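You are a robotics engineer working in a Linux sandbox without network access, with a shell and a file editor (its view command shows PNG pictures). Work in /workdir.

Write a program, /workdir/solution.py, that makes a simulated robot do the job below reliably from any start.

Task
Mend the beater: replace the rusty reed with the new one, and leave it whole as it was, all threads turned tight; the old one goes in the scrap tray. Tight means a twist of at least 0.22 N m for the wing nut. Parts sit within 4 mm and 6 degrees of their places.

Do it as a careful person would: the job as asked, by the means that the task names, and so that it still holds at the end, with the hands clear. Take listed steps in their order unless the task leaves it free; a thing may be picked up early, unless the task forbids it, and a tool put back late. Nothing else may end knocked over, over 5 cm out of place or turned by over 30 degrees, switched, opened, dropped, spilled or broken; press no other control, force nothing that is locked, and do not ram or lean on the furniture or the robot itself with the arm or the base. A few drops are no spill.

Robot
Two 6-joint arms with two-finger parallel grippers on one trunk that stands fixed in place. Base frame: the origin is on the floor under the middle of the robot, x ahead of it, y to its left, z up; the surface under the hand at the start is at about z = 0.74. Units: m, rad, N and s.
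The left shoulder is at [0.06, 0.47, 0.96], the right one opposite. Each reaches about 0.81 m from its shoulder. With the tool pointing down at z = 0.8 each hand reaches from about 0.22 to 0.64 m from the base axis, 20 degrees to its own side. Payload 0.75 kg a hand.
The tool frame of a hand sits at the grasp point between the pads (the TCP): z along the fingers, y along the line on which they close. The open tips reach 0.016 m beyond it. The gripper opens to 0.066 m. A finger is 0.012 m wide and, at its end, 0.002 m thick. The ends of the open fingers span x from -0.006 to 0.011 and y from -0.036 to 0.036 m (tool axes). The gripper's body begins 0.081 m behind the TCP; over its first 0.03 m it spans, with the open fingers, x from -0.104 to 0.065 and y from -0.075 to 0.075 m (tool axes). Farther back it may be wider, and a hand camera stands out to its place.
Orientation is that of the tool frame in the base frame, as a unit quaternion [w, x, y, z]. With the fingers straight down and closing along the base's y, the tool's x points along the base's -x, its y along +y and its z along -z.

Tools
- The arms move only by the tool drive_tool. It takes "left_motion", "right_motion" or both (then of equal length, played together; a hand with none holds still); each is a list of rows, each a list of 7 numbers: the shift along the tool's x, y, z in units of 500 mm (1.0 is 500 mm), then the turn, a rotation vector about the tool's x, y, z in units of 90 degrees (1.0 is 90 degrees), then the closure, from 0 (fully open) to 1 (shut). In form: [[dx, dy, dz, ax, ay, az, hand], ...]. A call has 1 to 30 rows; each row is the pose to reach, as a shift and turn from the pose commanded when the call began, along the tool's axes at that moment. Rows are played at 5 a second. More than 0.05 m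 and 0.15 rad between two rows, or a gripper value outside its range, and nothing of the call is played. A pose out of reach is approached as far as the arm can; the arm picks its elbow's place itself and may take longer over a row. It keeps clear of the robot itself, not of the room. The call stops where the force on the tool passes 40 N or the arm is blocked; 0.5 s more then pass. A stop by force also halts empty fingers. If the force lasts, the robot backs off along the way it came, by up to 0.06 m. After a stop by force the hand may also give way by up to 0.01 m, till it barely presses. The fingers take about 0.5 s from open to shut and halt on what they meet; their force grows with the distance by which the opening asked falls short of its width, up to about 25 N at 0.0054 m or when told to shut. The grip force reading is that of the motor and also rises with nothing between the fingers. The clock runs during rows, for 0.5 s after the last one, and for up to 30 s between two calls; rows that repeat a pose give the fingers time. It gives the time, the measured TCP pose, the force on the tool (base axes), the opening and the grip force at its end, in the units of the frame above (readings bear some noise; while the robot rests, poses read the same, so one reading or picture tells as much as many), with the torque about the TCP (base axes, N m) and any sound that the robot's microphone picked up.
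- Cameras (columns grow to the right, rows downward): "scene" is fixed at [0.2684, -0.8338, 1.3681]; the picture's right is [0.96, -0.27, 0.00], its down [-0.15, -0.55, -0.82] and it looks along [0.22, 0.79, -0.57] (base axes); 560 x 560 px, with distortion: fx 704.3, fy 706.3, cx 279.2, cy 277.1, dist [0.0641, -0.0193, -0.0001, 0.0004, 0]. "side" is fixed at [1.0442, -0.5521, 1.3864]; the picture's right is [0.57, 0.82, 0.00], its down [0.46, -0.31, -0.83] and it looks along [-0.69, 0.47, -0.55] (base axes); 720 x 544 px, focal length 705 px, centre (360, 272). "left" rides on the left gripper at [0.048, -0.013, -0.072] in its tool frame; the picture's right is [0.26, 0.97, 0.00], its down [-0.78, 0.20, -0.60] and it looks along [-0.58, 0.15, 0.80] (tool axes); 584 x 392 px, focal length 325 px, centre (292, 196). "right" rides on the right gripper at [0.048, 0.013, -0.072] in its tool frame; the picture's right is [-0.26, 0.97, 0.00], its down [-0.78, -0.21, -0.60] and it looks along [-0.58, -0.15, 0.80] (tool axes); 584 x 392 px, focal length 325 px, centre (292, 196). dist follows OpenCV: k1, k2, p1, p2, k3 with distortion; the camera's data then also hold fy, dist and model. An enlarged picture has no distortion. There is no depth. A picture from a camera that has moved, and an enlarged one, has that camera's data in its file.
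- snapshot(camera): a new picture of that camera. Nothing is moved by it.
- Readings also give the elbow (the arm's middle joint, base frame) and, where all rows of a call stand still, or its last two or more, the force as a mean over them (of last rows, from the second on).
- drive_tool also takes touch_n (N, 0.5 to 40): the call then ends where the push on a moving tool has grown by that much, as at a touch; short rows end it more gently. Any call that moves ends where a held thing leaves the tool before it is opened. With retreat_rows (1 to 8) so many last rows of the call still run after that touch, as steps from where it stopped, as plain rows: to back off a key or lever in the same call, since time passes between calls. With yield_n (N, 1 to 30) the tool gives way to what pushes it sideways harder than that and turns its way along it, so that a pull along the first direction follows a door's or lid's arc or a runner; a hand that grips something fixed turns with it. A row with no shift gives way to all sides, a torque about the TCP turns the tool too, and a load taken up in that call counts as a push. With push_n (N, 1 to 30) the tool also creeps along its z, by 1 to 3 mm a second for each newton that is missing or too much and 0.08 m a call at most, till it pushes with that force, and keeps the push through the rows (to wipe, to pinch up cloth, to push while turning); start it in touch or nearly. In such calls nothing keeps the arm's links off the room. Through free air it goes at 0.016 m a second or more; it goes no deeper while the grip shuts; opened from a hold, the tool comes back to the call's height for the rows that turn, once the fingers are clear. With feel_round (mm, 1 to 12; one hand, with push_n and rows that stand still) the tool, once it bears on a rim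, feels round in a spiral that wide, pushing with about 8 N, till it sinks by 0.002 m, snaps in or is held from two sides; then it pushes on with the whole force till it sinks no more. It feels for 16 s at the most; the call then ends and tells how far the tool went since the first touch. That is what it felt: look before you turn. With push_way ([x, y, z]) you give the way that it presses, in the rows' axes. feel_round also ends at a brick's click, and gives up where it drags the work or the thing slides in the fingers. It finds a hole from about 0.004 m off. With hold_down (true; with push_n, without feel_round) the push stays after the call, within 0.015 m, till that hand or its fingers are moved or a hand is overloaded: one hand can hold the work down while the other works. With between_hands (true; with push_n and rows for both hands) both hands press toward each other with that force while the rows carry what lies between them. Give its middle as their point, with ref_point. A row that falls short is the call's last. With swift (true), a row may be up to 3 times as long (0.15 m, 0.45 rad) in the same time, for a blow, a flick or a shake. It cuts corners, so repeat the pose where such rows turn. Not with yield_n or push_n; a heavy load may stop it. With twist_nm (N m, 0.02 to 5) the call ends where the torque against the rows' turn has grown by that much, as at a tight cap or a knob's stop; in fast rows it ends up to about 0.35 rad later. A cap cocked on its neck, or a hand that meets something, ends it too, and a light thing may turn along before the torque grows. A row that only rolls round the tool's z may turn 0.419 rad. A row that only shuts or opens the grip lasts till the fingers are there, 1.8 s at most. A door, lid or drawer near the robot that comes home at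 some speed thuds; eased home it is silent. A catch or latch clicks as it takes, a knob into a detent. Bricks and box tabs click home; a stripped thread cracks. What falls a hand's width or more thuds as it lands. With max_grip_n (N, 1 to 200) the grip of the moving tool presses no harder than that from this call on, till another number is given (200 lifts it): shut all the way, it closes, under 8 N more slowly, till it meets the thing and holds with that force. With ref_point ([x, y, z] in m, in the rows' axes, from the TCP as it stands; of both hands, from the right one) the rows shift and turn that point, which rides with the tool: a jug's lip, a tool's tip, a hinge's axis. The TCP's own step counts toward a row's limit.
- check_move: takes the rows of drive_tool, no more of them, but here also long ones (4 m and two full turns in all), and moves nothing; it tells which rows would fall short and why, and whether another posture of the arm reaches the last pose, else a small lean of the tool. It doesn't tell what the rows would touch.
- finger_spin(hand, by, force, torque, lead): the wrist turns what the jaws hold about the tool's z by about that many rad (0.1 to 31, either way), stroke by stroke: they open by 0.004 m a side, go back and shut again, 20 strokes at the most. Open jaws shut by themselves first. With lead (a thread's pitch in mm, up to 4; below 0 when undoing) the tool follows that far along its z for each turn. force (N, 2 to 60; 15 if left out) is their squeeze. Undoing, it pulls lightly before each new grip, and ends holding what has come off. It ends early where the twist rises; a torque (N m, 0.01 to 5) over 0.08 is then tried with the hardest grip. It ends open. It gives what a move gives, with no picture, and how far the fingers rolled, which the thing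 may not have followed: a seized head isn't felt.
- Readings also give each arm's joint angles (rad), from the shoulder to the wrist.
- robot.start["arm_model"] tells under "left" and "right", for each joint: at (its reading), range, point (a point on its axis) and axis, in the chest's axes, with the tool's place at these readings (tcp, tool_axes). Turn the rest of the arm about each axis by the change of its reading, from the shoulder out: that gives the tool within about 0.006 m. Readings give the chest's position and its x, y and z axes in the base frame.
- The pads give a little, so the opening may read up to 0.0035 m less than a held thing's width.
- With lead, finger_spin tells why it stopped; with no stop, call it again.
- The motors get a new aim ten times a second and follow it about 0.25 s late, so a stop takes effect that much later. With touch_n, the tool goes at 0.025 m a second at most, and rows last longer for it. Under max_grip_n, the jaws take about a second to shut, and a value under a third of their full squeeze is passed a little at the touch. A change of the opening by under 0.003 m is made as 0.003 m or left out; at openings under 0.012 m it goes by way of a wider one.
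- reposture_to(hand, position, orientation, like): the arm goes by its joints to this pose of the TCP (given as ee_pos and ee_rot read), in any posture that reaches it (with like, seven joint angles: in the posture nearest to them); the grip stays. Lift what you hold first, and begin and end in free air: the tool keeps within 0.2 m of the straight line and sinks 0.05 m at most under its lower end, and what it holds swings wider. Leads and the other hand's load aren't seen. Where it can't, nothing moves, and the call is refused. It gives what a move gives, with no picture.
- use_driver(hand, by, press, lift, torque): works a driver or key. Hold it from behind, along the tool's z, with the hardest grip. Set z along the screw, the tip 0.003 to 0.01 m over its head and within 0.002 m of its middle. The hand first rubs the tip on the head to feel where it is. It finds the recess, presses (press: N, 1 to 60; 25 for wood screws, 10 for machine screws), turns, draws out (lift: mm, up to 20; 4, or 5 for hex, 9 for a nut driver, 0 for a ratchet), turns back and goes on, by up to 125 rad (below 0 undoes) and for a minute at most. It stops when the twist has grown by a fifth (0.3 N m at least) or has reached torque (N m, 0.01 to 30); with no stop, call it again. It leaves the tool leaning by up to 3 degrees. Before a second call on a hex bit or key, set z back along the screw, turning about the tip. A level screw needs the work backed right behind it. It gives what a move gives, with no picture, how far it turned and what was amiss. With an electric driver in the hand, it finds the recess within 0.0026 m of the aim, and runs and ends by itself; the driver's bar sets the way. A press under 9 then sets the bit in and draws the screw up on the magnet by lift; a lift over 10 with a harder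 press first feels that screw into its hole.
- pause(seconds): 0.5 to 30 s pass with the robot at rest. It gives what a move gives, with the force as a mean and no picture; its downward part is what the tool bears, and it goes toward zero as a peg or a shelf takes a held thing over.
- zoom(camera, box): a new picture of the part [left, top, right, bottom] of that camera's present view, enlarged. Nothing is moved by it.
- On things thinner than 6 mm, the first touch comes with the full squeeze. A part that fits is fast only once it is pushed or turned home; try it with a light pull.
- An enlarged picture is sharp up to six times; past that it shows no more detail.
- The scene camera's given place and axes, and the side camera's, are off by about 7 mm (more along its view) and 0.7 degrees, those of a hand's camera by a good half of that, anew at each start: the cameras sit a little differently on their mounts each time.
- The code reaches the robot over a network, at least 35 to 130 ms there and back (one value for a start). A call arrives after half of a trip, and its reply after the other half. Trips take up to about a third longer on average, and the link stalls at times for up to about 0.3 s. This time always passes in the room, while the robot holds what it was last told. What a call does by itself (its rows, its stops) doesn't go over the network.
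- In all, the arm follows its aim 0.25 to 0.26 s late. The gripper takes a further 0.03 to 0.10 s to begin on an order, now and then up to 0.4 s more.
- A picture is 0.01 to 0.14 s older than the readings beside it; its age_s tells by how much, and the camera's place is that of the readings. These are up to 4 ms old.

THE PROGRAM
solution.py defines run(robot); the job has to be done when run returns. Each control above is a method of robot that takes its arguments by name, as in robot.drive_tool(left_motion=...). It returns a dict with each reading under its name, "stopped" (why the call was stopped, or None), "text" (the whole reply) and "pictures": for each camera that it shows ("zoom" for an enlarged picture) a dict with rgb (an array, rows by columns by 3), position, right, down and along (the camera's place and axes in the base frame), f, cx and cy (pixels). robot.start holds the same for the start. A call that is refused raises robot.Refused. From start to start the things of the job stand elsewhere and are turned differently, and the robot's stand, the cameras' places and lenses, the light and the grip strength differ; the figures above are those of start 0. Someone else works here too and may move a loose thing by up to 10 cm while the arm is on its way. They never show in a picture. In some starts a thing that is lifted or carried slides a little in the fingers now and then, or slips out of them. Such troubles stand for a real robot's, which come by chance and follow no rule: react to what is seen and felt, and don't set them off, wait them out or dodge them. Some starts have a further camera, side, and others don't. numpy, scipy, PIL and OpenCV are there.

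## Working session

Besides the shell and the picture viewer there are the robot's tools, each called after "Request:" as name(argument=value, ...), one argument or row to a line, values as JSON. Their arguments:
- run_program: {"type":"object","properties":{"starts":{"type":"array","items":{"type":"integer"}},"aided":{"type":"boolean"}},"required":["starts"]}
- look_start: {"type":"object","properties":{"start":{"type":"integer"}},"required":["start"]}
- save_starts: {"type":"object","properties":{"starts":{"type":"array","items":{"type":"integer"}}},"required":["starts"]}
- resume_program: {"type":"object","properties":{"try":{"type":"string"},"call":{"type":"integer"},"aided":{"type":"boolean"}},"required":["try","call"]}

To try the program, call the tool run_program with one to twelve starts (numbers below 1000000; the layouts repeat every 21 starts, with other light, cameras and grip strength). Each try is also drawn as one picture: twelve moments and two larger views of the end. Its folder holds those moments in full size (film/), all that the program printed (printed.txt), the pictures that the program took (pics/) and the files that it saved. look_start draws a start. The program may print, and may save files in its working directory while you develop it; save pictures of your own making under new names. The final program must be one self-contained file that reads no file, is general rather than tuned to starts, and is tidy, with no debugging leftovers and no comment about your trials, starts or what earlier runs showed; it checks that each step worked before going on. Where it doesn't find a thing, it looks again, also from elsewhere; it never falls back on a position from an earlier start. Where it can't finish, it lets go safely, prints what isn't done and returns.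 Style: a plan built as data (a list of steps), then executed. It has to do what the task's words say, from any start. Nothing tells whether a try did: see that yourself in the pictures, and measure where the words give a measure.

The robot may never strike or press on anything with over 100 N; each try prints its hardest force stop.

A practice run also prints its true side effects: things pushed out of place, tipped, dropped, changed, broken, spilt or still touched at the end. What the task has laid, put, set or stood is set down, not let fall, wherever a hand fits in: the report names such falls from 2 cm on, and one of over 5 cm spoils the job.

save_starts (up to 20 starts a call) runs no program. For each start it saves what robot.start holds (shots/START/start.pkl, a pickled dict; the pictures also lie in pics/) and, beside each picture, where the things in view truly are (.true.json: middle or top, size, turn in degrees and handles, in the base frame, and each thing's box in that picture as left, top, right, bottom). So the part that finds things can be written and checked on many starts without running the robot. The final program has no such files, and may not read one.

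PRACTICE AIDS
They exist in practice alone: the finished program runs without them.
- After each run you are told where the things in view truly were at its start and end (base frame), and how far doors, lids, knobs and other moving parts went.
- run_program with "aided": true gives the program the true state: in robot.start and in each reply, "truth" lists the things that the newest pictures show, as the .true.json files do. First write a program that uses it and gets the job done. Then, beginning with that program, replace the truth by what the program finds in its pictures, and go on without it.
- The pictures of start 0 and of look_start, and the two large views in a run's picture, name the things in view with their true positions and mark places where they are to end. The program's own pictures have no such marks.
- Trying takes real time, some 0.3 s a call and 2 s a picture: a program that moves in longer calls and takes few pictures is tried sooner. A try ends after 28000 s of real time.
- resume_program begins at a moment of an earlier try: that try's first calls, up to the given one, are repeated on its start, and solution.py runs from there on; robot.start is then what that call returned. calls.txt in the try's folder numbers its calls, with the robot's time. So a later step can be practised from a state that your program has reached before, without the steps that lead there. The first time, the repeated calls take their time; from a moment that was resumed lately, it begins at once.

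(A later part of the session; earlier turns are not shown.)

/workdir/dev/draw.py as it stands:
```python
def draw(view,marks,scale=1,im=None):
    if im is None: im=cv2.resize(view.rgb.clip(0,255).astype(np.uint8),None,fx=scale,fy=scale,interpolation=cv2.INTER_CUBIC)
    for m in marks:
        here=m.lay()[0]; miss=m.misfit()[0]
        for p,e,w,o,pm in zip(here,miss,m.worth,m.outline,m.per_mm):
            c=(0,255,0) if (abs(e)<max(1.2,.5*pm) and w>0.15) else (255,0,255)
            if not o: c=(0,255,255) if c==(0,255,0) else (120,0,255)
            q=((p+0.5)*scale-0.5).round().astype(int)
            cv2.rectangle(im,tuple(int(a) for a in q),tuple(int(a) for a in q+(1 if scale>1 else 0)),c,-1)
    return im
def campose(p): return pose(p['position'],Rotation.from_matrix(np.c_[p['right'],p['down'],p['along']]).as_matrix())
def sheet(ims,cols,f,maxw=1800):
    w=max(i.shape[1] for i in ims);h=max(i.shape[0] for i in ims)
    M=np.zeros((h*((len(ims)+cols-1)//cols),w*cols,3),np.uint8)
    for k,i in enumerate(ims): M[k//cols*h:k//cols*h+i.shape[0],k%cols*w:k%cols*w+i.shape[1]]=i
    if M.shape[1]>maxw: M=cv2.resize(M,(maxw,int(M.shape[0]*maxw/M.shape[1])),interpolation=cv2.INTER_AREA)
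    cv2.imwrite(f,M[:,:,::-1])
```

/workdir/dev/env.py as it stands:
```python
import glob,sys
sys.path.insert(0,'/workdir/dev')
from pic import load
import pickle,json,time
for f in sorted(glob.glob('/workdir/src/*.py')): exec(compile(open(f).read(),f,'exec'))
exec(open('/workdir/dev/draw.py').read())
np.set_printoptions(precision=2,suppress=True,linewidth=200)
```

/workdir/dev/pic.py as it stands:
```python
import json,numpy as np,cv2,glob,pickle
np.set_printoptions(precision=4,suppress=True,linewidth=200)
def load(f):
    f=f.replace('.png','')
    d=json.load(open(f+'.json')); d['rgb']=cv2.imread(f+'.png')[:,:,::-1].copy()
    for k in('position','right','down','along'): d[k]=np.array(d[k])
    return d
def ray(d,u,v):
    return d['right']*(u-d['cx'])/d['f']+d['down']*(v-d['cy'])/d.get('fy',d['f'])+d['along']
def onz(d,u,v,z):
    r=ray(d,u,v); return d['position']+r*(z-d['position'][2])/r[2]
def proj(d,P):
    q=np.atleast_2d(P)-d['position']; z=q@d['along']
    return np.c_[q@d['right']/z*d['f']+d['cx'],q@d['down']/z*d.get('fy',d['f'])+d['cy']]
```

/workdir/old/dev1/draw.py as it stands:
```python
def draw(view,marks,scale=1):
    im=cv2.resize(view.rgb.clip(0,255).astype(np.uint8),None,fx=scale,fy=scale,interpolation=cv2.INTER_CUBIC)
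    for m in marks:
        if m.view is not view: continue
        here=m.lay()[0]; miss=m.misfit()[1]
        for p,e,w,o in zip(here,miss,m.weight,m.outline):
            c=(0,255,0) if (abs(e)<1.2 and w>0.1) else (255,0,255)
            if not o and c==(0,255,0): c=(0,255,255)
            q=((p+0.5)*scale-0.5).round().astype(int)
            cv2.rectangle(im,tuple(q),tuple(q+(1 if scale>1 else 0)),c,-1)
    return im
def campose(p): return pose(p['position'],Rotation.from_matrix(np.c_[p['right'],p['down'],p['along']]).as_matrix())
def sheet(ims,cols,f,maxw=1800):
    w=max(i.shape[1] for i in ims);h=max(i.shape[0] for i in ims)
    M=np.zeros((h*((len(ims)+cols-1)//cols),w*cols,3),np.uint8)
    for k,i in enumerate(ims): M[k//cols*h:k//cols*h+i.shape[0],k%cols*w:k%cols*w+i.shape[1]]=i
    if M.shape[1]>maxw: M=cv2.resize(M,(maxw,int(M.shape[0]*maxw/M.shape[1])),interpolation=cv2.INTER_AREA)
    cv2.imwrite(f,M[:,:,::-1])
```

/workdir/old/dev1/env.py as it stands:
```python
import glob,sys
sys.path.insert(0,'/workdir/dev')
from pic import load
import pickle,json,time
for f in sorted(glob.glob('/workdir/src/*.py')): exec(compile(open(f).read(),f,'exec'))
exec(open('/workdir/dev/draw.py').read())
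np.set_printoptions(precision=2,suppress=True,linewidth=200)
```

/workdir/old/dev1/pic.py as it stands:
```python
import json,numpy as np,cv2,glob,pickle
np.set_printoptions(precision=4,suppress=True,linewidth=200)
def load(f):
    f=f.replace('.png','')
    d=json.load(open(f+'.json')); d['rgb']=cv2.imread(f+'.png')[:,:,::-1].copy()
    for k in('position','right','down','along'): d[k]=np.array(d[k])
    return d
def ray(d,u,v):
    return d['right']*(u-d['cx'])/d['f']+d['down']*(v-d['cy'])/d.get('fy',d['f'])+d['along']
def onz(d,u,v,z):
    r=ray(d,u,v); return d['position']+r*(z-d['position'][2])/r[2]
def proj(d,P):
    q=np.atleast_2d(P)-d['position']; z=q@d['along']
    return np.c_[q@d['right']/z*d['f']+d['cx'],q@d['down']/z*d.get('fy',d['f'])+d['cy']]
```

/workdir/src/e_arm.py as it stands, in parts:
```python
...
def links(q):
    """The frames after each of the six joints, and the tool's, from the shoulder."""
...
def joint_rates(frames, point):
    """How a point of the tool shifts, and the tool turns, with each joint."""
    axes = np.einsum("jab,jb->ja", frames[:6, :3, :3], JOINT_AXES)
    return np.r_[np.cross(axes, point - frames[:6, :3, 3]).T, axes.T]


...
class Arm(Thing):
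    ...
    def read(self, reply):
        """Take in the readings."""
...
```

Request:
run_program(
  starts=[1,6,10,19],
  aided=true,
)

```text
start 1: the program ran to its end; ended at 182 s after 57 calls; force stops 1, the hardest at 40 N; side effects: rd cap is still touched; picture: runs/009_start1/film.png
truly, at the start (base frame, m): new reed middle [0.469, -0.307, 0.795], turned -4.0 degrees; reed cap middle [0.51, -0.105, 0.863], turned -90.0 degrees; wing nut middle [0.51, 0.024, 0.885], turned -90.0 degrees; wing nut middle [0.51, -0.234, 0.885], turned -90.0 degrees; rusty reed middle [0.51, -0.105, 0.815], turned -90.0 degrees; scrap top [0.49, 0.18, 0.744], turned -104.0 degrees; scrap tray middle [0.49, 0.18, 0.752], turned -104.0 degrees; reed block middle [0.469, -0.307, 0.754], turned -94.0 degrees; loom beater middle [0.51, -0.105, 0.813], turned -90.0 degrees
truly, at the end (base frame, m): new reed middle [0.469, -0.307, 0.795], turned -4.0 degrees; reed cap middle [0.505, -0.107, 0.863], turned -91.0 degrees; wing nut middle [0.507, 0.022, 0.885], turned -91.0 degrees; wing nut middle [0.503, -0.236, 0.885], turned -91.0 degrees; rusty reed middle [0.505, -0.107, 0.815], turned -91.0 degrees; scrap top [0.49, 0.18, 0.744], turned -104.0 degrees; loom beater middle [0.505, -0.107, 0.813], turned -91.0 degrees; reed block middle [0.469, -0.307, 0.754], turned -94.0 degrees; beater leaflet middle [0.792, -0.123, 0.873], turned -90.0 degrees; scrap tray middle [0.49, 0.18, 0.752], turned -104.0 degrees; wick bar middle [0.37, 0.435, 0.746], turned -90.0 degrees; wick pin middle [0.591, 0.389, 0.811], turned -90.0 degrees; wick pin middle [0.591, 0.341, 0.811], turned -90.0 degrees; star knob middle [0.49, 0.4, 0.75], turned -90.0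 degrees; star knob middle [0.49, 0.33, 0.75], turned -90.0 degrees; mould base middle [0.485, 0.575, 0.806], turned -90.0 degrees
[0] find the beater call 0 t 0
[1] find the new reed call 24 t 101
[2] find the scrap tray call 30 t 115
[3] bring the beater within reach call 38 t 153
   STOP 57 drive_tool stopped in row 2 (right hand): the force on the tool passed its limit at 40 N (the readings are from after the
Traceback (most recent call last):
  File "solution.py", line 1633, in run
    step(job)
    ~~~~^^^^^
  File "solution.py", line 1439, in fetch_beater
    self.carry(place)
    ~~~~~~~~~~^^^^^^^
  File "solution.py", line 1426, in carry
    self.check(arm, arm.line(*(raised(stop @ grasp, FOR_FRAME.lift) for stop in (via, place)), speed=0.05))
    ~~~~~~~~~~^^^^^^^^^^^^^^^^^^^^^^^^^^^^^^^^^^^^^^^^^^^^^^^^^^^^^^^^^^^^^^^^^^^^^^^^^^^^^^^^^^^^^^^^^^^^^
  File "solution.py", line 1032, in check
    raise Trouble(f"the {arm.name} arm was stopped: {stopped}")
<run_path>.Trouble: the right arm was stopped: stopped in row 2 (right hand): the force on the tool passed its limit at 40 N (the readings are from after the stop); the commanded pose is now the measured one

start 6: the program ran to its end; ended at 240 s after 88 calls; force stops 0; side effects: none; picture: runs/009_start6/film.png
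truly, at the start (base frame, m): new reed middle [0.47, -0.188, 0.795], turned -10.0 degrees; reed cap middle [0.41, 0.045, 0.863], turned -90.0 degrees; wing nut middle [0.41, 0.174, 0.885], turned -90.0 degrees; wing nut middle [0.41, -0.084, 0.885], turned -90.0 degrees; rusty reed middle [0.41, 0.045, 0.815], turned -90.0 degrees; scrap top [0.425, 0.321, 0.744], turned -101.0 degrees; loom beater middle [0.41, 0.045, 0.813], turned -90.0 degrees; reed block middle [0.47, -0.188, 0.754], turned -100.0 degrees; scrap tray middle [0.425, 0.321, 0.752], turned -101.0 degrees; beater leaflet middle [0.72, -0.021, 0.873], turned -87.0 degrees; wick pin middle [0.491, 0.491, 0.811], turned -90.0 degrees
truly, at the end (base frame, m): new reed middle [0.47, -0.188, 0.795], turned -10.0 degrees; reed cap middle [0.412, 0.043, 0.863], turned -92.0 degrees; wing nut middle [0.416, 0.172, 0.885], turned -92.0 degrees; wing nut middle [0.274, -0.143, 0.75], turned 0.0 degrees; rusty reed middle [0.412, 0.041, 0.815], turned -92.0 degrees; scrap top [0.425, 0.321, 0.744], turned -101.0 degrees; reed block middle [0.47, -0.188, 0.754], turned -100.0 degrees; loom beater middle [0.412, 0.043, 0.813], turned -92.0 degrees; wick pin middle [0.491, 0.491, 0.811], turned -90.0 degrees; wick pin middle [0.491, 0.539, 0.811], turned -90.0 degrees; star knob middle [0.39, 0.48, 0.75], turned -90.0 degrees; scrap tray middle [0.425, 0.321, 0.752], turned -101.0 degrees; star knob middle [0.39, 0.55, 0.75], turned -90.0 degrees; wick bar middle [0.27, 0.585, 0.746], turned -90.0 degrees; pin block middle [0.49, 0.515, 0.762], turned -90.0 degrees
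[0] find the beater call 0 t 0
[1] find the new reed call 25 t 75
[2] find the scrap tray call 31 t 90
[3] bring the beater within reach call 37 t 101
[4] take off the right nut call 37 t 101
Traceback (most recent call last):
  File "solution.py", line 1633, in run
    step(job)
    ~~~~^^^^^
  File "solution.py", line 1537, in <lambda>
    ("take off the right nut", lambda job: job.unscrew("right")),
                                           ~~~~~~~~~~~^^^^^^^^^
  File "solution.py", line 1495, in unscrew
    self.lay(choice[1], choice[3])
    ~~~~~~~~^^^^^^^^^^^^^^^^^^^^^^
  File "solution.py", line 1408, in lay
    self.confirm(arm.camera, thing)
    ~~~~~~~~~~~~^^^^^^^^^^^^^^^^^^^
  File "solution.py", line 1336, in confirm
    raise Trouble(f"the {base.name} is not where it was")
<run_path>.Trouble: the right nut is not where it was

start 10: the program ran to its end; ended at 151 s after 52 calls; force stops 1, the hardest at 40 N; side effects: rd cap is still touched; picture: runs/009_start10/film.png
truly, at the start (base frame, m): new reed middle [0.387, -0.343, 0.795], turned -7.0 degrees; reed cap middle [0.46, -0.105, 0.863], turned -90.0 degrees; wing nut middle [0.46, 0.024, 0.885], turned -90.0 degrees; wing nut middle [0.46, -0.234, 0.885], turned -90.0 degrees; rusty reed middle [0.46, -0.105, 0.815], turned -90.0 degrees; scrap top [0.403, 0.139, 0.744], turned -97.0 degrees; scrap tray middle [0.403, 0.139, 0.752], turned -97.0 degrees; loom beater middle [0.46, -0.105, 0.813], turned -90.0 degrees; wick pin middle [0.541, 0.341, 0.811], turned -90.0 degrees; star knob middle [0.44, 0.33, 0.75], turned -90.0 degrees; reed block middle [0.387, -0.343, 0.754], turned -97.0 degrees; wick pin middle [0.541, 0.389, 0.811], turned -90.0 degrees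; star knob middle [0.44, 0.4, 0.75], turned -90.0 degrees; pin block middle [0.54, 0.365, 0.762], turned -90.0 degrees; wick bar middle [0.32, 0.435, 0.746], turned -90.0 degrees
truly, at the end (base frame, m): new reed middle [0.387, -0.343, 0.795], turned -7.0 degrees; reed cap middle [0.452, -0.111, 0.863], turned -91.0 degrees; wing nut middle [0.455, 0.018, 0.885], turned -91.0 degrees; wing nut middle [0.45, -0.24, 0.885], turned -91.0 degrees; rusty reed middle [0.452, -0.111, 0.815], turned -91.0 degrees; scrap top [0.403, 0.139, 0.744], turned -97.0 degrees; loom beater middle [0.452, -0.111, 0.814], turned -91.0 degrees; reed block middle [0.387, -0.343, 0.754], turned -97.0 degrees; scrap tray middle [0.403, 0.139, 0.752], turned -97.0 degrees; beater leaflet middle [0.736, -0.079, 0.873], turned -88.0 degrees; wick pin middle [0.541, 0.389, 0.811], turned -90.0 degrees; wick pin middle [0.541, 0.341, 0.811], turned -90.0 degrees; wick bar middle [0.32, 0.435, 0.746], turned -90.0 degrees; star knob middle [0.44, 0.4, 0.75], turned -90.0 degrees; star knob middle [0.44, 0.33, 0.75], turned -90.0 degrees; pin block middle [0.54, 0.365, 0.762], turned -90.0 degrees
[0] find the beater call 0 t 0
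[1] find the new reed call 25 t 70
[2] find the scrap tray call 31 t 114
[3] bring the beater within reach call 37 t 126
   STOP 52 drive_tool stopped in row 3 (right hand): the force on the tool passed its limit at 40 N (the readings are from after the
Traceback (most recent call last):
  File "solution.py", line 1633, in run
    step(job)
    ~~~~^^^^^
  File "solution.py", line 1439, in fetch_beater
    self.carry(place)
    ~~~~~~~~~~^^^^^^^
  File "solution.py", line 1426, in carry
    self.check(arm, arm.line(*(raised(stop @ grasp, FOR_FRAME.lift) for stop in (via, place)), speed=0.05))
    ~~~~~~~~~~^^^^^^^^^^^^^^^^^^^^^^^^^^^^^^^^^^^^^^^^^^^^^^^^^^^^^^^^^^^^^^^^^^^^^^^^^^^^^^^^^^^^^^^^^^^^^
  File "solution.py", line 1032, in check
    raise Trouble(f"the {arm.name} arm was stopped: {stopped}")
<run_path>.Trouble: the right arm was stopped: stopped in row 3 (right hand): the force on the tool passed its limit at 40 N (the readings are from after the stop); the commanded pose is now the measured one

start 19: the program ran to its end; ended at 153 s after 55 calls; force stops 1, the hardest at 40 N; side effects: rd cap is still touched; picture: runs/009_start19/film.png
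truly, at the start (base frame, m): new reed middle [0.408, -0.256, 0.795], turned 4.0 degrees; reed cap middle [0.46, -0.055, 0.863], turned -90.0 degrees; wing nut middle [0.46, 0.074, 0.885], turned -90.0 degrees; wing nut middle [0.46, -0.184, 0.885], turned -90.0 degrees; rusty reed middle [0.46, -0.055, 0.815], turned -90.0 degrees; scrap top [0.432, 0.236, 0.744], turned -92.0 degrees; loom beater middle [0.46, -0.055, 0.813], turned -90.0 degrees; reed block middle [0.408, -0.256, 0.754], turned -86.0 degrees; scrap tray middle [0.432, 0.236, 0.752], turned -92.0 degrees; beater leaflet middle [0.713, -0.068, 0.873], turned -93.0 degrees
truly, at the end (base frame, m): new reed middle [0.408, -0.256, 0.795], turned 4.0 degrees; reed cap middle [0.457, -0.057, 0.864], turned -90.0 degrees; wing nut middle [0.458, 0.072, 0.887], turned -90.0 degrees; wing nut middle [0.457, -0.186, 0.887], turned -90.0 degrees; rusty reed middle [0.456, -0.057, 0.817], turned -90.0 degrees; scrap top [0.432, 0.236, 0.744], turned -92.0 degrees; loom beater middle [0.456, -0.057, 0.815], turned -90.0 degrees; reed block middle [0.408, -0.256, 0.754], turned -86.0 degrees; beater leaflet middle [0.713, -0.068, 0.873], turned -93.0 degrees; scrap tray middle [0.432, 0.236, 0.752], turned -92.0 degrees; wick pin middle [0.541, 0.391, 0.811], turned -90.0 degrees; wick pin middle [0.541, 0.439, 0.811], turned -90.0 degrees; wick bar middle [0.32, 0.485, 0.746], turned -90.0 degrees; star knob middle [0.44, 0.38, 0.75], turned -90.0 degrees; star knob middle [0.44, 0.45, 0.75], turned -90.0 degrees; pin block middle [0.54, 0.415, 0.762], turned -90.0 degrees
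[0] find the beater call 0 t 0
[1] find the new reed call 24 t 69
[2] find the scrap tray call 30 t 83
[3] bring the beater within reach call 36 t 124
   STOP 55 drive_tool stopped in row 3 (right hand): the force on the tool passed its limit at 40 N (the readings are from after the
Traceback (most recent call last):
  File "solution.py", line 1633, in run
    step(job)
    ~~~~^^^^^
  File "solution.py", line 1439, in fetch_beater
    self.carry(place)
    ~~~~~~~~~~^^^^^^^
  File "solution.py", line 1426, in carry
    self.check(arm, arm.line(*(raised(stop @ grasp, FOR_FRAME.lift) for stop in (via, place)), speed=0.05))
    ~~~~~~~~~~^^^^^^^^^^^^^^^^^^^^^^^^^^^^^^^^^^^^^^^^^^^^^^^^^^^^^^^^^^^^^^^^^^^^^^^^^^^^^^^^^^^^^^^^^^^^^
  File "solution.py", line 1032, in check
    raise Trouble(f"the {arm.name} arm was stopped: {stopped}")
<run_path>.Trouble: the right arm was stopped: stopped in row 3 (right hand): the force on the tool passed its limit at 40 N (the readings are from after the stop); the commanded pose is now the measured one
```

```bash
cd /workdir && cat > dev/lg.py <<'E'
import pickle,sys,numpy as np
np.set_printoptions(precision=1,suppress=True,linewidth=220)
L=pickle.load(open(sys.argv[1]+'/log.pkl','rb')); a=int(sys.argv[2]); z=int(sys.argv[3]) if len(sys.argv)>3 else 9999; names=sys.argv[4:]
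for n,name,k,r in L:
    if not a<=n<=z: continue
    if name in('snapshot','zoom'): print(n,name,k['camera']); continue
    s='left' if 'left_motion' in k or k.get('hand')=='left' else 'right'; rows=k.get(s+'_motion',[[0]*7])
    tr=[f"{np.array(t['centre'])*1e3}{t['yaw']:.0f}/{t['tilt']}" for t in r.get('truth',[]) if t['name'] in names]
    print(n,s[0],f"t{r['clock']:.0f}",len(rows),np.array(rows[-1])*[500,500,500,90,90,90,1],'p',np.array(r[s+'_ee_pos'])*1e3,'F',np.array(r[s+'_force']),'T',r[s+'_torque'],'w',r[s+'_width'],r[s+'_gripper_force'],*tr,'STOP' if r['stopped'] else '', r.get('sound','') or '')
E
for s in 1 10 19; do python dev/lg.py runs/009_start$s 44 60 'loom beater'; echo; done; tail -12 runs/009_start19/sees.txt | cut -c1-190
```

```text
44 snapshot right
45 r t167 2 [-0.5  2.2 -0.  -0.6 -0.2  0.1  0.1] p [ 508.6 -103.2  862.2] F [2.5 1.1 1.8] T [-0.04, -0.15, -0.03] w 0.0581 0.1 [ 510. -105.  813.]-90/0  
46 r t168 2 [-0.6  0.3 -0.  -0.1 -0.2 -0.   0.1] p [ 508.4 -103.3  861.9] F [-0.3  0.2  1.6] T [-0.01, -0.09, -0.03] w 0.0581 0.1 [ 510. -105.  813.]-90/0  
47 r t170 2 [-0.6 -0.1 -0.4 -0.2 -0.6  0.   0.1] p [ 507.8 -102.3  862. ] F [-1.5  0.2  0.9] T [-0.04, -0.2, -0.05] w 0.0581 0.0 [ 510. -105.  813.]-90/0  
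48 r t170 2 [ 0.6 -0.5 -0.2  0.   0.   0.1  0.1] p [ 508.1 -102.8  861.8] F [-0.4 -0.2  2.6] T [-0.01, -0.17, 0.0] w 0.0581 0.1 [ 510. -105.  813.]-90/0  
49 r t172 2 [ 0.   0.   0.   0.  -0.  -0.1  0.1] p [ 507.9 -103.   861.5] F [-1.  -1.4  1.7] T [-0.01, -0.17, -0.02] w 0.0581 0.1 [ 510. -105.  813.]-90/0  
50 r t173 2 [-0.8 -1.6 -0.   0.5 -0.2 -0.   0.1] p [ 508.9 -102.7  859.8] F [-0.5  0.1  1.1] T [-0.12, 0.09, 0.06] w 0.0581 0.1 [ 510. -105.  813.]-90/0  
51 r t174 4 [0.  0.  0.  0.  0.  0.  0.6] p [ 508.6 -102.5  859.7] F [-8.4 -5.9  1.2] T [0.02, -0.46, -0.12] w 0.0334 27.9 [ 510. -105.  813.]-90/0  
52 r t176 4 [ -9.6  -5.3 -28.9   1.7  -0.7  -0.1   0.6] p [ 505.5 -106.   861.7] F [ -2.   -0.8 -12.9] T [0.12, -0.15, -0.06] w 0.0334 27.6 [ 506. -109.  815.]-90/1  
53 r t177 3 [-6.6 -4.6 -9.   1.4 -1.3 -0.6  0.6] p [ 509.6 -103.8  865.4] F [  0.9   1.5 -12.9] T [-0.17, -0.03, 0.04] w 0.0334 28.2 [ 511. -106.  819.]-90/0  
54 r t178 3 [-1.5  5.2 -2.2 -0.6  0.1  0.4  0.6] p [ 507.8 -104.1  862.4] F [ 18.   13.  -15.1] T [-0.02, -0.27, 0.02] w 0.0334 27.9 [ 509. -107.  816.]-91/0  
55 r t179 3 [ -6.1  -4.4 -12.    1.1  -0.7  -1.2   0.6] p [ 507.3 -103.6  865.9] F [ 11.4   7.8 -18.5] T [0.09, -0.19, -0.05] w 0.0334 28.2 [ 509. -106.  820.]-90/0  
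56 r t181 3 [ 0.6 -0.8 -2.5  0.7  0.1  0.7  0.6] p [ 508.6 -103.1  865.5] F [ 24.   17.3 -17.5] T [0.02, 0.04, -0.03] w 0.0334 27.5 [ 510. -106.  819.]-91/0  
57 r t182 19 [-92.  157.2   5.    2.4  -3.    8.4   0.6] p [ 503.7 -103.9  860. ] F [-12.1  -8.3  -6.9] T [0.16, -0.24, -0.07] w 0.0334 27.5 [ 505. -107.  813.]-91/0 STOP 

44 r t141 2 [ -0.1  -1.6 -16.5   0.8  -0.9  -0.7   0.1] p [460.3 -96.2 862.2] F [ 5.6  5.3 -2.7] T [0.07, -0.2, 0.03] w 0.058 0.1 [ 460. -105.  813.]-90/0  
45 r t142 2 [ 0.4 -3.3 -2.6  1.  -0.   0.9  0.1] p [462.7 -96.4 865.4] F [ 8.9  9.3 -2.5] T [-0.05, 0.15, -0.04] w 0.058 0.1 [ 460. -105.  813.]-90/0  
46 r t144 4 [0.  0.  0.  0.  0.  0.  0.6] p [461.4 -97.5 866.1] F [0.4 0.3 0.5] T [-0.17, 0.03, 0.01] w 0.0335 28.5 [ 459. -106.  814.]-90/0  
47 r t145 4 [  0.8  -1.6 -16.2  -0.1   0.1   0.1   0.6] p [460.1 -99.3 871.8] F [ -5.2  -4.1 -12.1] T [0.12, -0.23, -0.03] w 0.0335 28.5 [ 457. -108.  820.]-90/1  
48 r t146 3 [-1.7 -2.8 -6.3  1.  -0.9  0.2  0.6] p [462.7 -96.7 873.5] F [  8.2   8.5 -11.1] T [-0.15, 0.07, -0.01] w 0.0335 28.3 [ 460. -105.  821.]-90/0  
49 r t148 2 [ 3.7  4.  -1.1 -0.7  0.6 -0.6  0.6] p [460.6 -99.2 873.2] F [ 13.8  14.2 -11.9] T [0.12, -0.12, 0.0] w 0.0335 28.8 [ 458. -108.  821.]-89/1  
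50 r t148 2 [-2.9 -1.2 -4.9  0.5 -1.2  1.1  0.6] p [459.3 -98.3 872.9] F [ 12.2  12.1 -13.1] T [-0.15, -0.09, 0.06] w 0.0335 28.5 [ 456. -107.  821.]-90/1  
51 r t150 2 [ 0.5 -3.3 -5.1  1.1 -0.2 -0.8  0.6] p [461.6 -98.3 873.4] F [ 18.4  19.4 -13.3] T [-0.09, 0.14, -0.02] w 0.0335 28.7 [ 459. -107.  821.]-90/1  
52 r t151 12 [-24.7 104.5 -14.9  -0.6  -2.   10.3   0.6] p [ 454.6 -102.8  865.5] F [-12.7 -12.2  -1.2] T [0.19, -0.14, -0.05] w 0.0338 28.6 [ 452. -111.  814.]-91/0 STOP 

44 r t140 2 [-0.4 -0.5 -0.   0.1 -0.1  0.7  0.1] p [462.2 -61.5 866.7] F [3.2 2.5 2.8] T [-0.1, 0.16, 0.07] w 0.0581 0.1 [460. -55. 813.]-90/0  
45 r t141 2 [ -6.   -0.5 -17.3   1.2  -1.3  -1.2   0.1] p [461.7 -61.2 868.4] F [ 9.5  7.8 -2.9] T [0.05, -0.17, -0.01] w 0.0581 0.1 [460. -55. 813.]-90/0  
46 r t142 2 [-0.6 -0.1 -1.6  0.1 -0.1 -0.   0.1] p [461.2 -61.4 868.8] F [ 6.1  6.9 -4.1] T [0.09, -0.18, -0.03] w 0.0581 0.0 [460. -55. 813.]-90/0  
47 r t143 2 [-0.6 -0.7 -0.   0.2 -0.2  0.   0.1] p [461.2 -61.2 869.3] F [ 0.4  0.7 -3.8] T [0.07, -0.05, -0.06] w 0.0581 0.1 [460. -55. 813.]-90/0  
48 r t144 2 [-0.5 -0.6 -0.   0.2 -0.1  0.   0.1] p [463.  -59.6 870.6] F [11.1 10.1 -1.4] T [-0.16, 0.12, 0.06] w 0.0581 0.1 [460. -55. 813.]-90/0  
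49 r t146 4 [0.  0.  0.  0.  0.  0.  0.6] p [462.5 -59.4 870.9] F [ 9.3  9.4 -1. ] T [-0.25, 0.01, -0.01] w 0.0337 28.3 [460. -55. 813.]-90/0  
50 r t147 4 [ -4.4  -0.5 -15.3   0.4  -0.1   0.1   0.6] p [460.  -61.7 873.7] F [ -2.5  -2.5 -12.5] T [0.17, -0.03, -0.01] w 0.0337 28.7 [457. -58. 816.]-90/1  
51 r t148 3 [-4.4 -3.2 -9.1  0.8 -1.4  0.2  0.6] p [461.8 -59.7 878.2] F [  0.6  -0.1 -13.2] T [-0.14, 0.13, 0.05] w 0.0337 28.6 [459. -56. 821.]-90/1  
52 r t149 2 [ 1.4  1.7 -1.2  0.   0.  -0.7  0.6] p [462.2 -59.8 876.9] F [ 18.5  16.2 -10.6] T [-0.09, 0.18, 0.01] w 0.0337 29.0 [460. -56. 820.]-90/0  
53 r t150 3 [-0.9  0.9 -5.6  0.1 -0.1  0.7  0.6] p [460.8 -62.6 873.5] F [ 16.2  14.2 -16.8] T [0.04, -0.11, -0.03] w 0.0337 28.6 [458. -59. 816.]-90/1  
54 r t152 3 [ -9.2  -1.3 -11.7   1.2  -1.2  -0.4   0.6] p [463.  -58.4 883.2] F [ 18.4  16.2 -15.1] T [-0.13, 0.17, 0.05] w 0.0337 28.5 [461. -54. 826.]-90/1  
55 r t153 13 [-37.   92.7  17.1  -0.6   0.4  -0.2   0.6] p [458.7 -60.4 872.8] F [-2.8 -2.3 -5.7] T [-0.05, 0.14, 0.06] w 0.0337 28.4 [456. -56. 815.]-90/1 STOP 

see0019_013 right finger+finger ok=True n=118 share=1.00 surprise=0.1 moved=[-0.    0.   -0.01  0.03 -0.01  0.  ] prior=[0.06 0.08 0.17 0.18 0.19 0.1 ] 0.1s
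see0019_014 right beater+cap ok=True n=266 share=0.96 surprise=2.5 moved=[ 0.39  1.23 -0.32  0.07  0.07 -0.12] prior=[1.88 1.97 1.94 0.25 0.27 0.18] 0.7s
see0022_015 right finger+finger ok=True n=118 share=1.00 surprise=0.0 moved=[ 0.    0.01 -0.01  0.    0.01  0.  ] prior=[0.06 0.06 0.13 0.13 0.17 0.05] 0.1s
see0022_016 right beater+cap ok=True n=224 share=0.89 surprise=3.2 moved=[-0.61  3.16  1.95  0.44  0.07  0.04] prior=[2.66 2.13 1.18 0.32 0.37 0.27] 0.8s
see0024_017 scene beater+cap ok=True n=148 share=0.91 surprise=0.6 moved=[-0.03  0.06  0.13  0.09  0.09 -0.06] prior=[0.89 0.39 1.37 0.15 0.17 0.14] 0.1s
see0027_018 right new reed+reed block ok=True n=159 share=0.95 surprise=4.8 moved=[-1.14  1.1  -0.28  0.14  0.27 -0.23] prior=[1.72 1.58 1.09 0.31 0.32 0.23] 0.1s
see0029_019 right new reed+reed block ok=True n=165 share=0.75 surprise=2.0 moved=[ 0.07  0.92 -0.27  0.12  0.09 -0.03] prior=[1.43 1.51 0.91 0.27 0.26 0.16] 0.1s
see0033_020 left  scrap tray ok=True n=111 share=0.94 surprise=1.4 moved=[-2.31 -2.44 -2.03  0.17  0.12  1.34] prior=[22.11 22.07  1.9   0.21  0.26  7.01] 0.5s
see0035_021 left  scrap tray ok=True n=143 share=0.98 surprise=8.1 moved=[ 0.86  5.18 -0.62  0.27  0.05  0.05] prior=[1.73 1.89 0.92 0.21 0.2  0.2 ] 0.1s
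see0038_022 right beater+cap ok=True n=160 share=0.95 surprise=0.4 moved=[-0.26  0.17  0.34  0.02  0.04  0.04] prior=[1.25 1.19 0.94 0.18 0.18 0.12] 0.1s
see0040_023 right beater+cap ok=True n=162 share=1.00 surprise=0.5 moved=[-0.31  0.23 -0.03  0.03  0.08  0.  ] prior=[0.82 0.84 0.69 0.14 0.14 0.1 ] 0.1s
see0042_024 right beater+cap ok=True n=172 share=0.89 surprise=0.3 moved=[-0.23  0.17 -0.04  0.01  0.04  0.01] prior=[0.57 0.64 0.53 0.12 0.12 0.09] 0.1s
```

View /workdir/runs/009_start19/film.png

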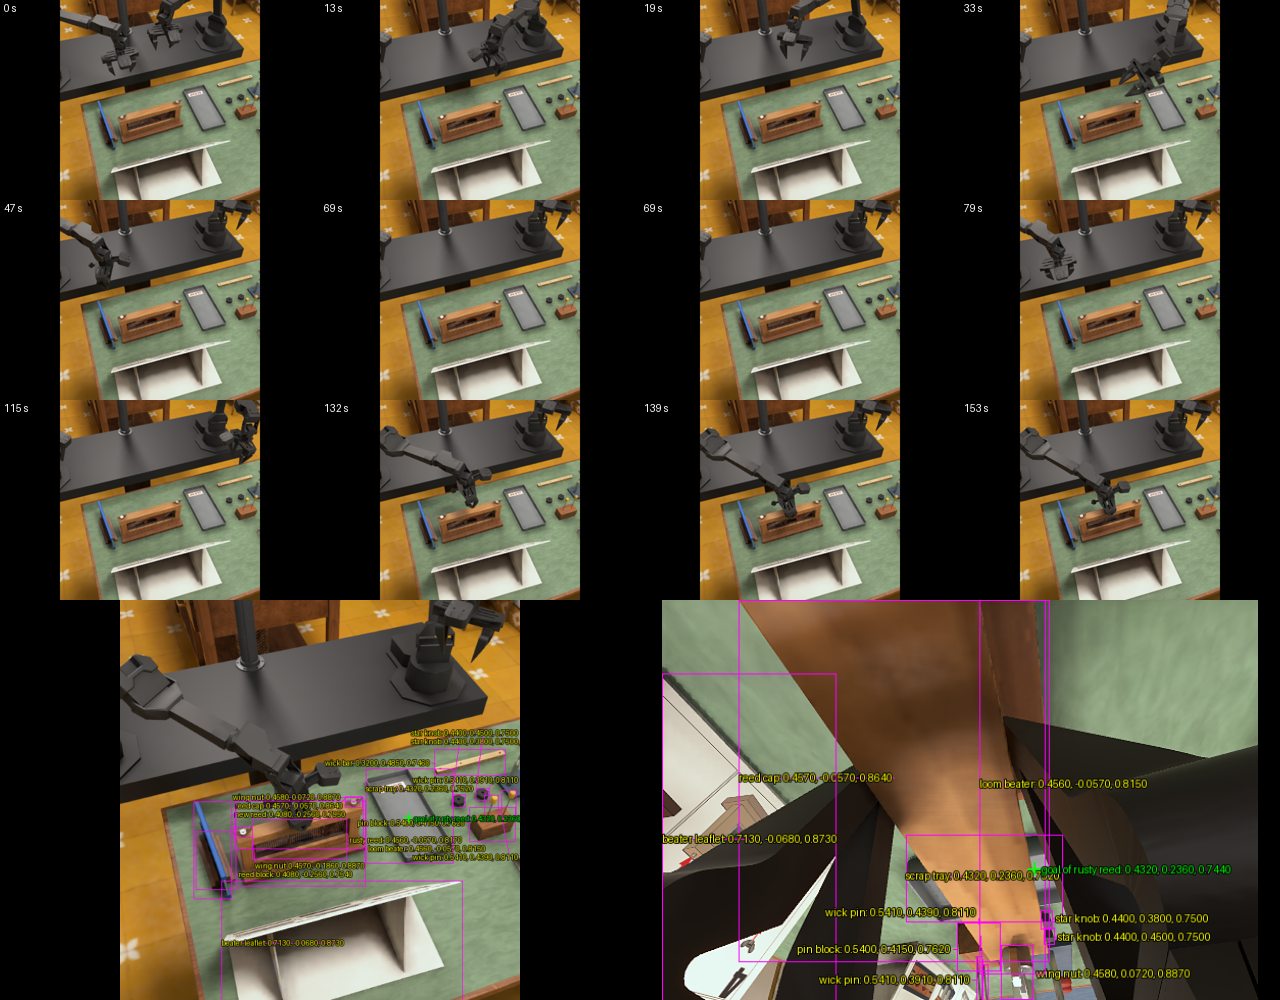

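```bash
cd /workdir && cat > /tmp/t14.py <<'E'
exec(open('/workdir/dev/env.py').read())
for s,rng in ((1,(50,58)),(10,(44,53)),(19,(45,56))):
  L=pickle.load(open(f'runs/009_start{s}/log.pkl','rb')); q0=None
  for n,name,k,r in L:
    if rng[0]<=n<=rng[1] and 'right_force' in r:
        q=np.array(r['right_joint angles'])[[0,1,3,4,5,6]]; F=links(q); J=joint_rates(F,F[-1,:3,3]); tau=J.T@np.r_[r['right_force'],r['right_torque']]
        print(s,n,q,'dq',np.zeros(6) if q0 is None else ((q-q0)*1e3).round(),'tau',tau); q0=q
  print(r['text'][:700])
E
python /tmp/t14.py
```

```text
1 50 [ 0.61  0.79  1.05  0.23  1.14 -1.13] dq [0. 0. 0. 0. 0. 0.] tau [ 0.29 -0.46 -0.12  0.05  0.19 -0.04]
1 51 [ 0.61  0.79  1.05  0.23  1.14 -1.13] dq [ 0.  0.  0.  1.  1. -1.] tau [ 0.32 -0.06  1.99 -0.27  1.56 -0.01]
1 52 [ 0.61  0.79  1.04  0.22  1.18 -1.11] dq [ -1.   0. -10.  -7.  37.  12.] tau [ 0.31  7.42  4.5  -0.42  0.56  0.02]
1 53 [ 0.61  0.79  1.03  0.22  1.17 -1.12] dq [ 0.  0. -9.  0. -9. -4.] tau [ 0.38  7.38  3.83 -0.53  0.15 -0.05]
1 54 [ 0.61  0.79  1.04  0.23  1.16 -1.11] dq [ 0.  0. 10.  4. -7.  7.] tau [-0.74  6.33 -1.28 -0.5  -4.14 -0.09]
1 55 [ 0.61  0.78  1.03  0.23  1.18 -1.12] dq [  1.  -1. -10.   0.  16. -12.] tau [-0.74  9.16  2.11 -0.67 -2.42 -0.  ]
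1 56 [ 0.61  0.78  1.03  0.23  1.17 -1.11] dq [  0.   0.   3.  -2. -12.  14.] tau [-1.06  7.33 -2.16 -0.3  -5.28  0.04]
1 57 [ 0.62  0.78  1.06  0.23  1.16 -1.11] dq [  6.  -6.  27.   0. -11.   2.] tau [ 0.69  5.14  5.91 -0.37  2.79  0.01]
clock: 181.6
left_ee_pos: [0.2959, 0.3858, 1.0985]
left_ee_rot: [0.065, 0.436, 0.898, -0.012]
left_force: [0.0, -0.2, 0.6]
left_torque: [0.04, 0.1, 0.0]
left_width: 0.066
left_gripper_force: 0.1
left_joint angles: [0.311, -0.435, 0.0, 1.873, 0.04, 1.578, -0.592]
left_elbow: [-0.0089, 0.4921, 1.257]
right_ee_pos: [0.5037, -0.1039, 0.86]
right_ee_rot: [-0.098, 0.729, -0.673, -0.085]
right_force: [-12.1, -8.3, -6.9]
right_torque: [0.16, -0.24, -0.07]
right_width: 0.0334
right_gripper_force: 27.5
right_joint angles: [0.62, 0.778, 0.0, 1.058, 0.225, 1.155, -1.108]
right_elbow: [0.266, -0.3228, 1.1321]
right joints allow a turn about the tool's z of: [4.014, -1.92]
chest position: [0.0003, -0.0001
10 44 [ 0.78  0.79  1.01 -0.09  1.34 -0.84] dq [0. 0. 0. 0. 0. 0.] tau [ 0.06  0.53 -1.46 -0.12 -1.73 -0.01]
10 45 [ 0.78  0.78  1.02 -0.1   1.33 -0.82] dq [  0.  -9.   7. -10. -14.  17.] tau [ 0.38  0.29 -2.55  0.13 -2.42  0.03]
10 46 [ 0.78  0.78  1.02 -0.1   1.34 -0.83] dq [ 0.  0. -2.  0. 11. -2.] tau [-0.02 -0.18 -0.14 -0.12  0.04 -0.02]
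10 47 [ 0.78  0.78  0.99 -0.1   1.38 -0.83] dq [  0.   0. -21.   0.  38.  -3.] tau [0.26 6.93 4.99 0.34 1.04 0.06]
10 48 [ 0.78  0.78  0.99 -0.1   1.36 -0.82] dq [  0.  -2.  -4.   0. -12.   5.] tau [ 0.35  5.23  0.39  0.16 -2.19 -0.01]
10 49 [ 0.78  0.78  0.99 -0.1   1.38 -0.83] dq [  0.   0.   2.  -4.  14. -10.] tau [ 0.58  4.61 -1.81  0.22 -4.15  0.02]
10 50 [ 0.78  0.78  0.99 -0.1   1.38 -0.82] dq [ 0.  0.  2.  9. -2. 12.] tau [ 0.36  5.68 -0.58 -0.01 -3.42 -0.06]
10 51 [ 0.78  0.78  1.   -0.1   1.37 -0.83] dq [ 0. -1.  2. -9. -9. -7.] tau [ 0.94  5.1  -2.86  0.34 -5.19  0.  ]
10 52 [ 0.79  0.76  1.05 -0.1   1.34 -0.8 ] dq [  3. -16.  55.   0. -26.  26.] tau [-0.2   2.08  4.88  0.23  3.29  0.07]
clock: 150.8
left_ee_pos: [0.3045, 0.3634, 1.1083]
left_ee_rot: [0.114, 0.405, 0.905, -0.068]
left_force: [3.7, -0.9, 2.0]
left_torque: [0.08, 0.12, -0.06]
left_width: 0.066
left_gripper_force: 0.0
left_joint angles: [0.29, -0.438, 0.0, 1.861, 0.162, 1.508, -0.546]
left_elbow: [-0.0099, 0.491, 1.2569]
right_ee_pos: [0.4546, -0.1028, 0.8655]
right_ee_rot: [0.007, 0.721, -0.691, 0.051]
right_force: [-12.7, -12.2, -1.2]
right_torque: [0.19, -0.14, -0.05]
right_width: 0.0338
right_gripper_force: 28.6
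right_joint angles: [0.787, 0.761, 0.0, 1.052, -0.105, 1.342, -0.803]
right_elbow: [0.2358, -0.2931, 1.1357]
right joints allow a turn about the tool's z of: [3.84, -2.094]
chest position: [-0.0, -0
19 45 [ 0.72  0.81  0.97  0.21  1.27 -0.89] dq [0. 0. 0. 0. 0. 0.] tau [-0.76  0.38 -2.39 -0.17 -2.56 -0.03]
19 46 [ 0.72  0.81  0.97  0.21  1.27 -0.89] dq [0. 0. 0. 0. 4. 0.] tau [ 0.25  1.31 -1.25  0.08 -1.93 -0.02]
19 47 [ 0.72  0.81  0.97  0.21  1.27 -0.89] dq [ 1.  0.  0.  0.  0. -2.] tau [ 0.06  2.02  0.91 -0.07 -0.18  0.04]
19 48 [ 0.72  0.81  0.97  0.22  1.26 -0.89] dq [  0.  -1.   0.   1. -11.   0.] tau [-0.43 -0.36 -3.19  0.06 -2.75 -0.02]
19 49 [ 0.72  0.8   0.97  0.22  1.26 -0.89] dq [ 0. -2.  2.  2.  0. -2.] tau [-0.05 -0.44 -2.88  0.06 -2.43  0.03]
19 50 [ 0.72  0.8   0.96  0.21  1.29 -0.89] dq [  0.   0. -14.  -7.  32.   6.] tau [ 0.01  7.3   4.67 -0.45  0.78 -0.01]
19 51 [ 0.72  0.8   0.94  0.22  1.3  -0.88] dq [  0.   0. -14.   5.   5.   5.] tau [-0.24  7.72  4.26 -0.65  0.35 -0.01]
19 52 [ 0.72  0.8   0.95  0.21  1.29 -0.89] dq [ -1.  -2.   7.  -1.  -9. -11.] tau [-1.05  4.24 -2.57 -0.21 -4.49  0.04]
19 53 [ 0.72  0.8   0.96  0.22  1.29 -0.89] dq [-2.  0. 12.  1. -2.  0.] tau [-0.93  7.61 -0.28 -0.55 -4.11  0.  ]
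19 54 [ 0.72  0.8   0.93  0.22  1.3  -0.88] dq [  3.   0. -29.   2.  16.  13.] tau [-1.    6.99 -0.96 -0.46 -4.36 -0.  ]
19 55 [ 0.73  0.8   0.97  0.22  1.28 -0.88] dq [  2.  -2.  36.  -2. -23.  -2.] tau [ 0.29  3.7   2.85 -0.19  0.97 -0.02]
clock: 152.7
left_ee_pos: [0.288, 0.3935, 1.0979]
left_ee_rot: [0.04, 0.427, 0.903, 0.005]
left_force: [1.0, -1.2, 0.9]
left_torque: [0.13, 0.23, 0.03]
left_width: 0.066
left_gripper_force: 0.0
left_joint angles: [0.325, -0.436, 0.0, 1.874, -0.002, 1.625, -0.559]
left_elbow: [-0.009, 0.4933, 1.2571]
right_ee_pos: [0.4587, -0.0604, 0.8728]
right_ee_rot: [0.055, -0.698, 0.707, 0.101]
right_force: [-2.8, -2.3, -5.7]
right_torque: [-0.05, 0.14, 0.06]
right_width: 0.0337
right_gripper_force: 28.4
right_joint angles: [0.726, 0.799, 0.0, 0.97, 0.216, 1.279, -0.883]
right_elbow: [0.2519, -0.3, 1.1261]
right joints allow a turn about the tool's z of: [3.84, -2.094]
chest position: [0.0002, 0.0001, 0.
```

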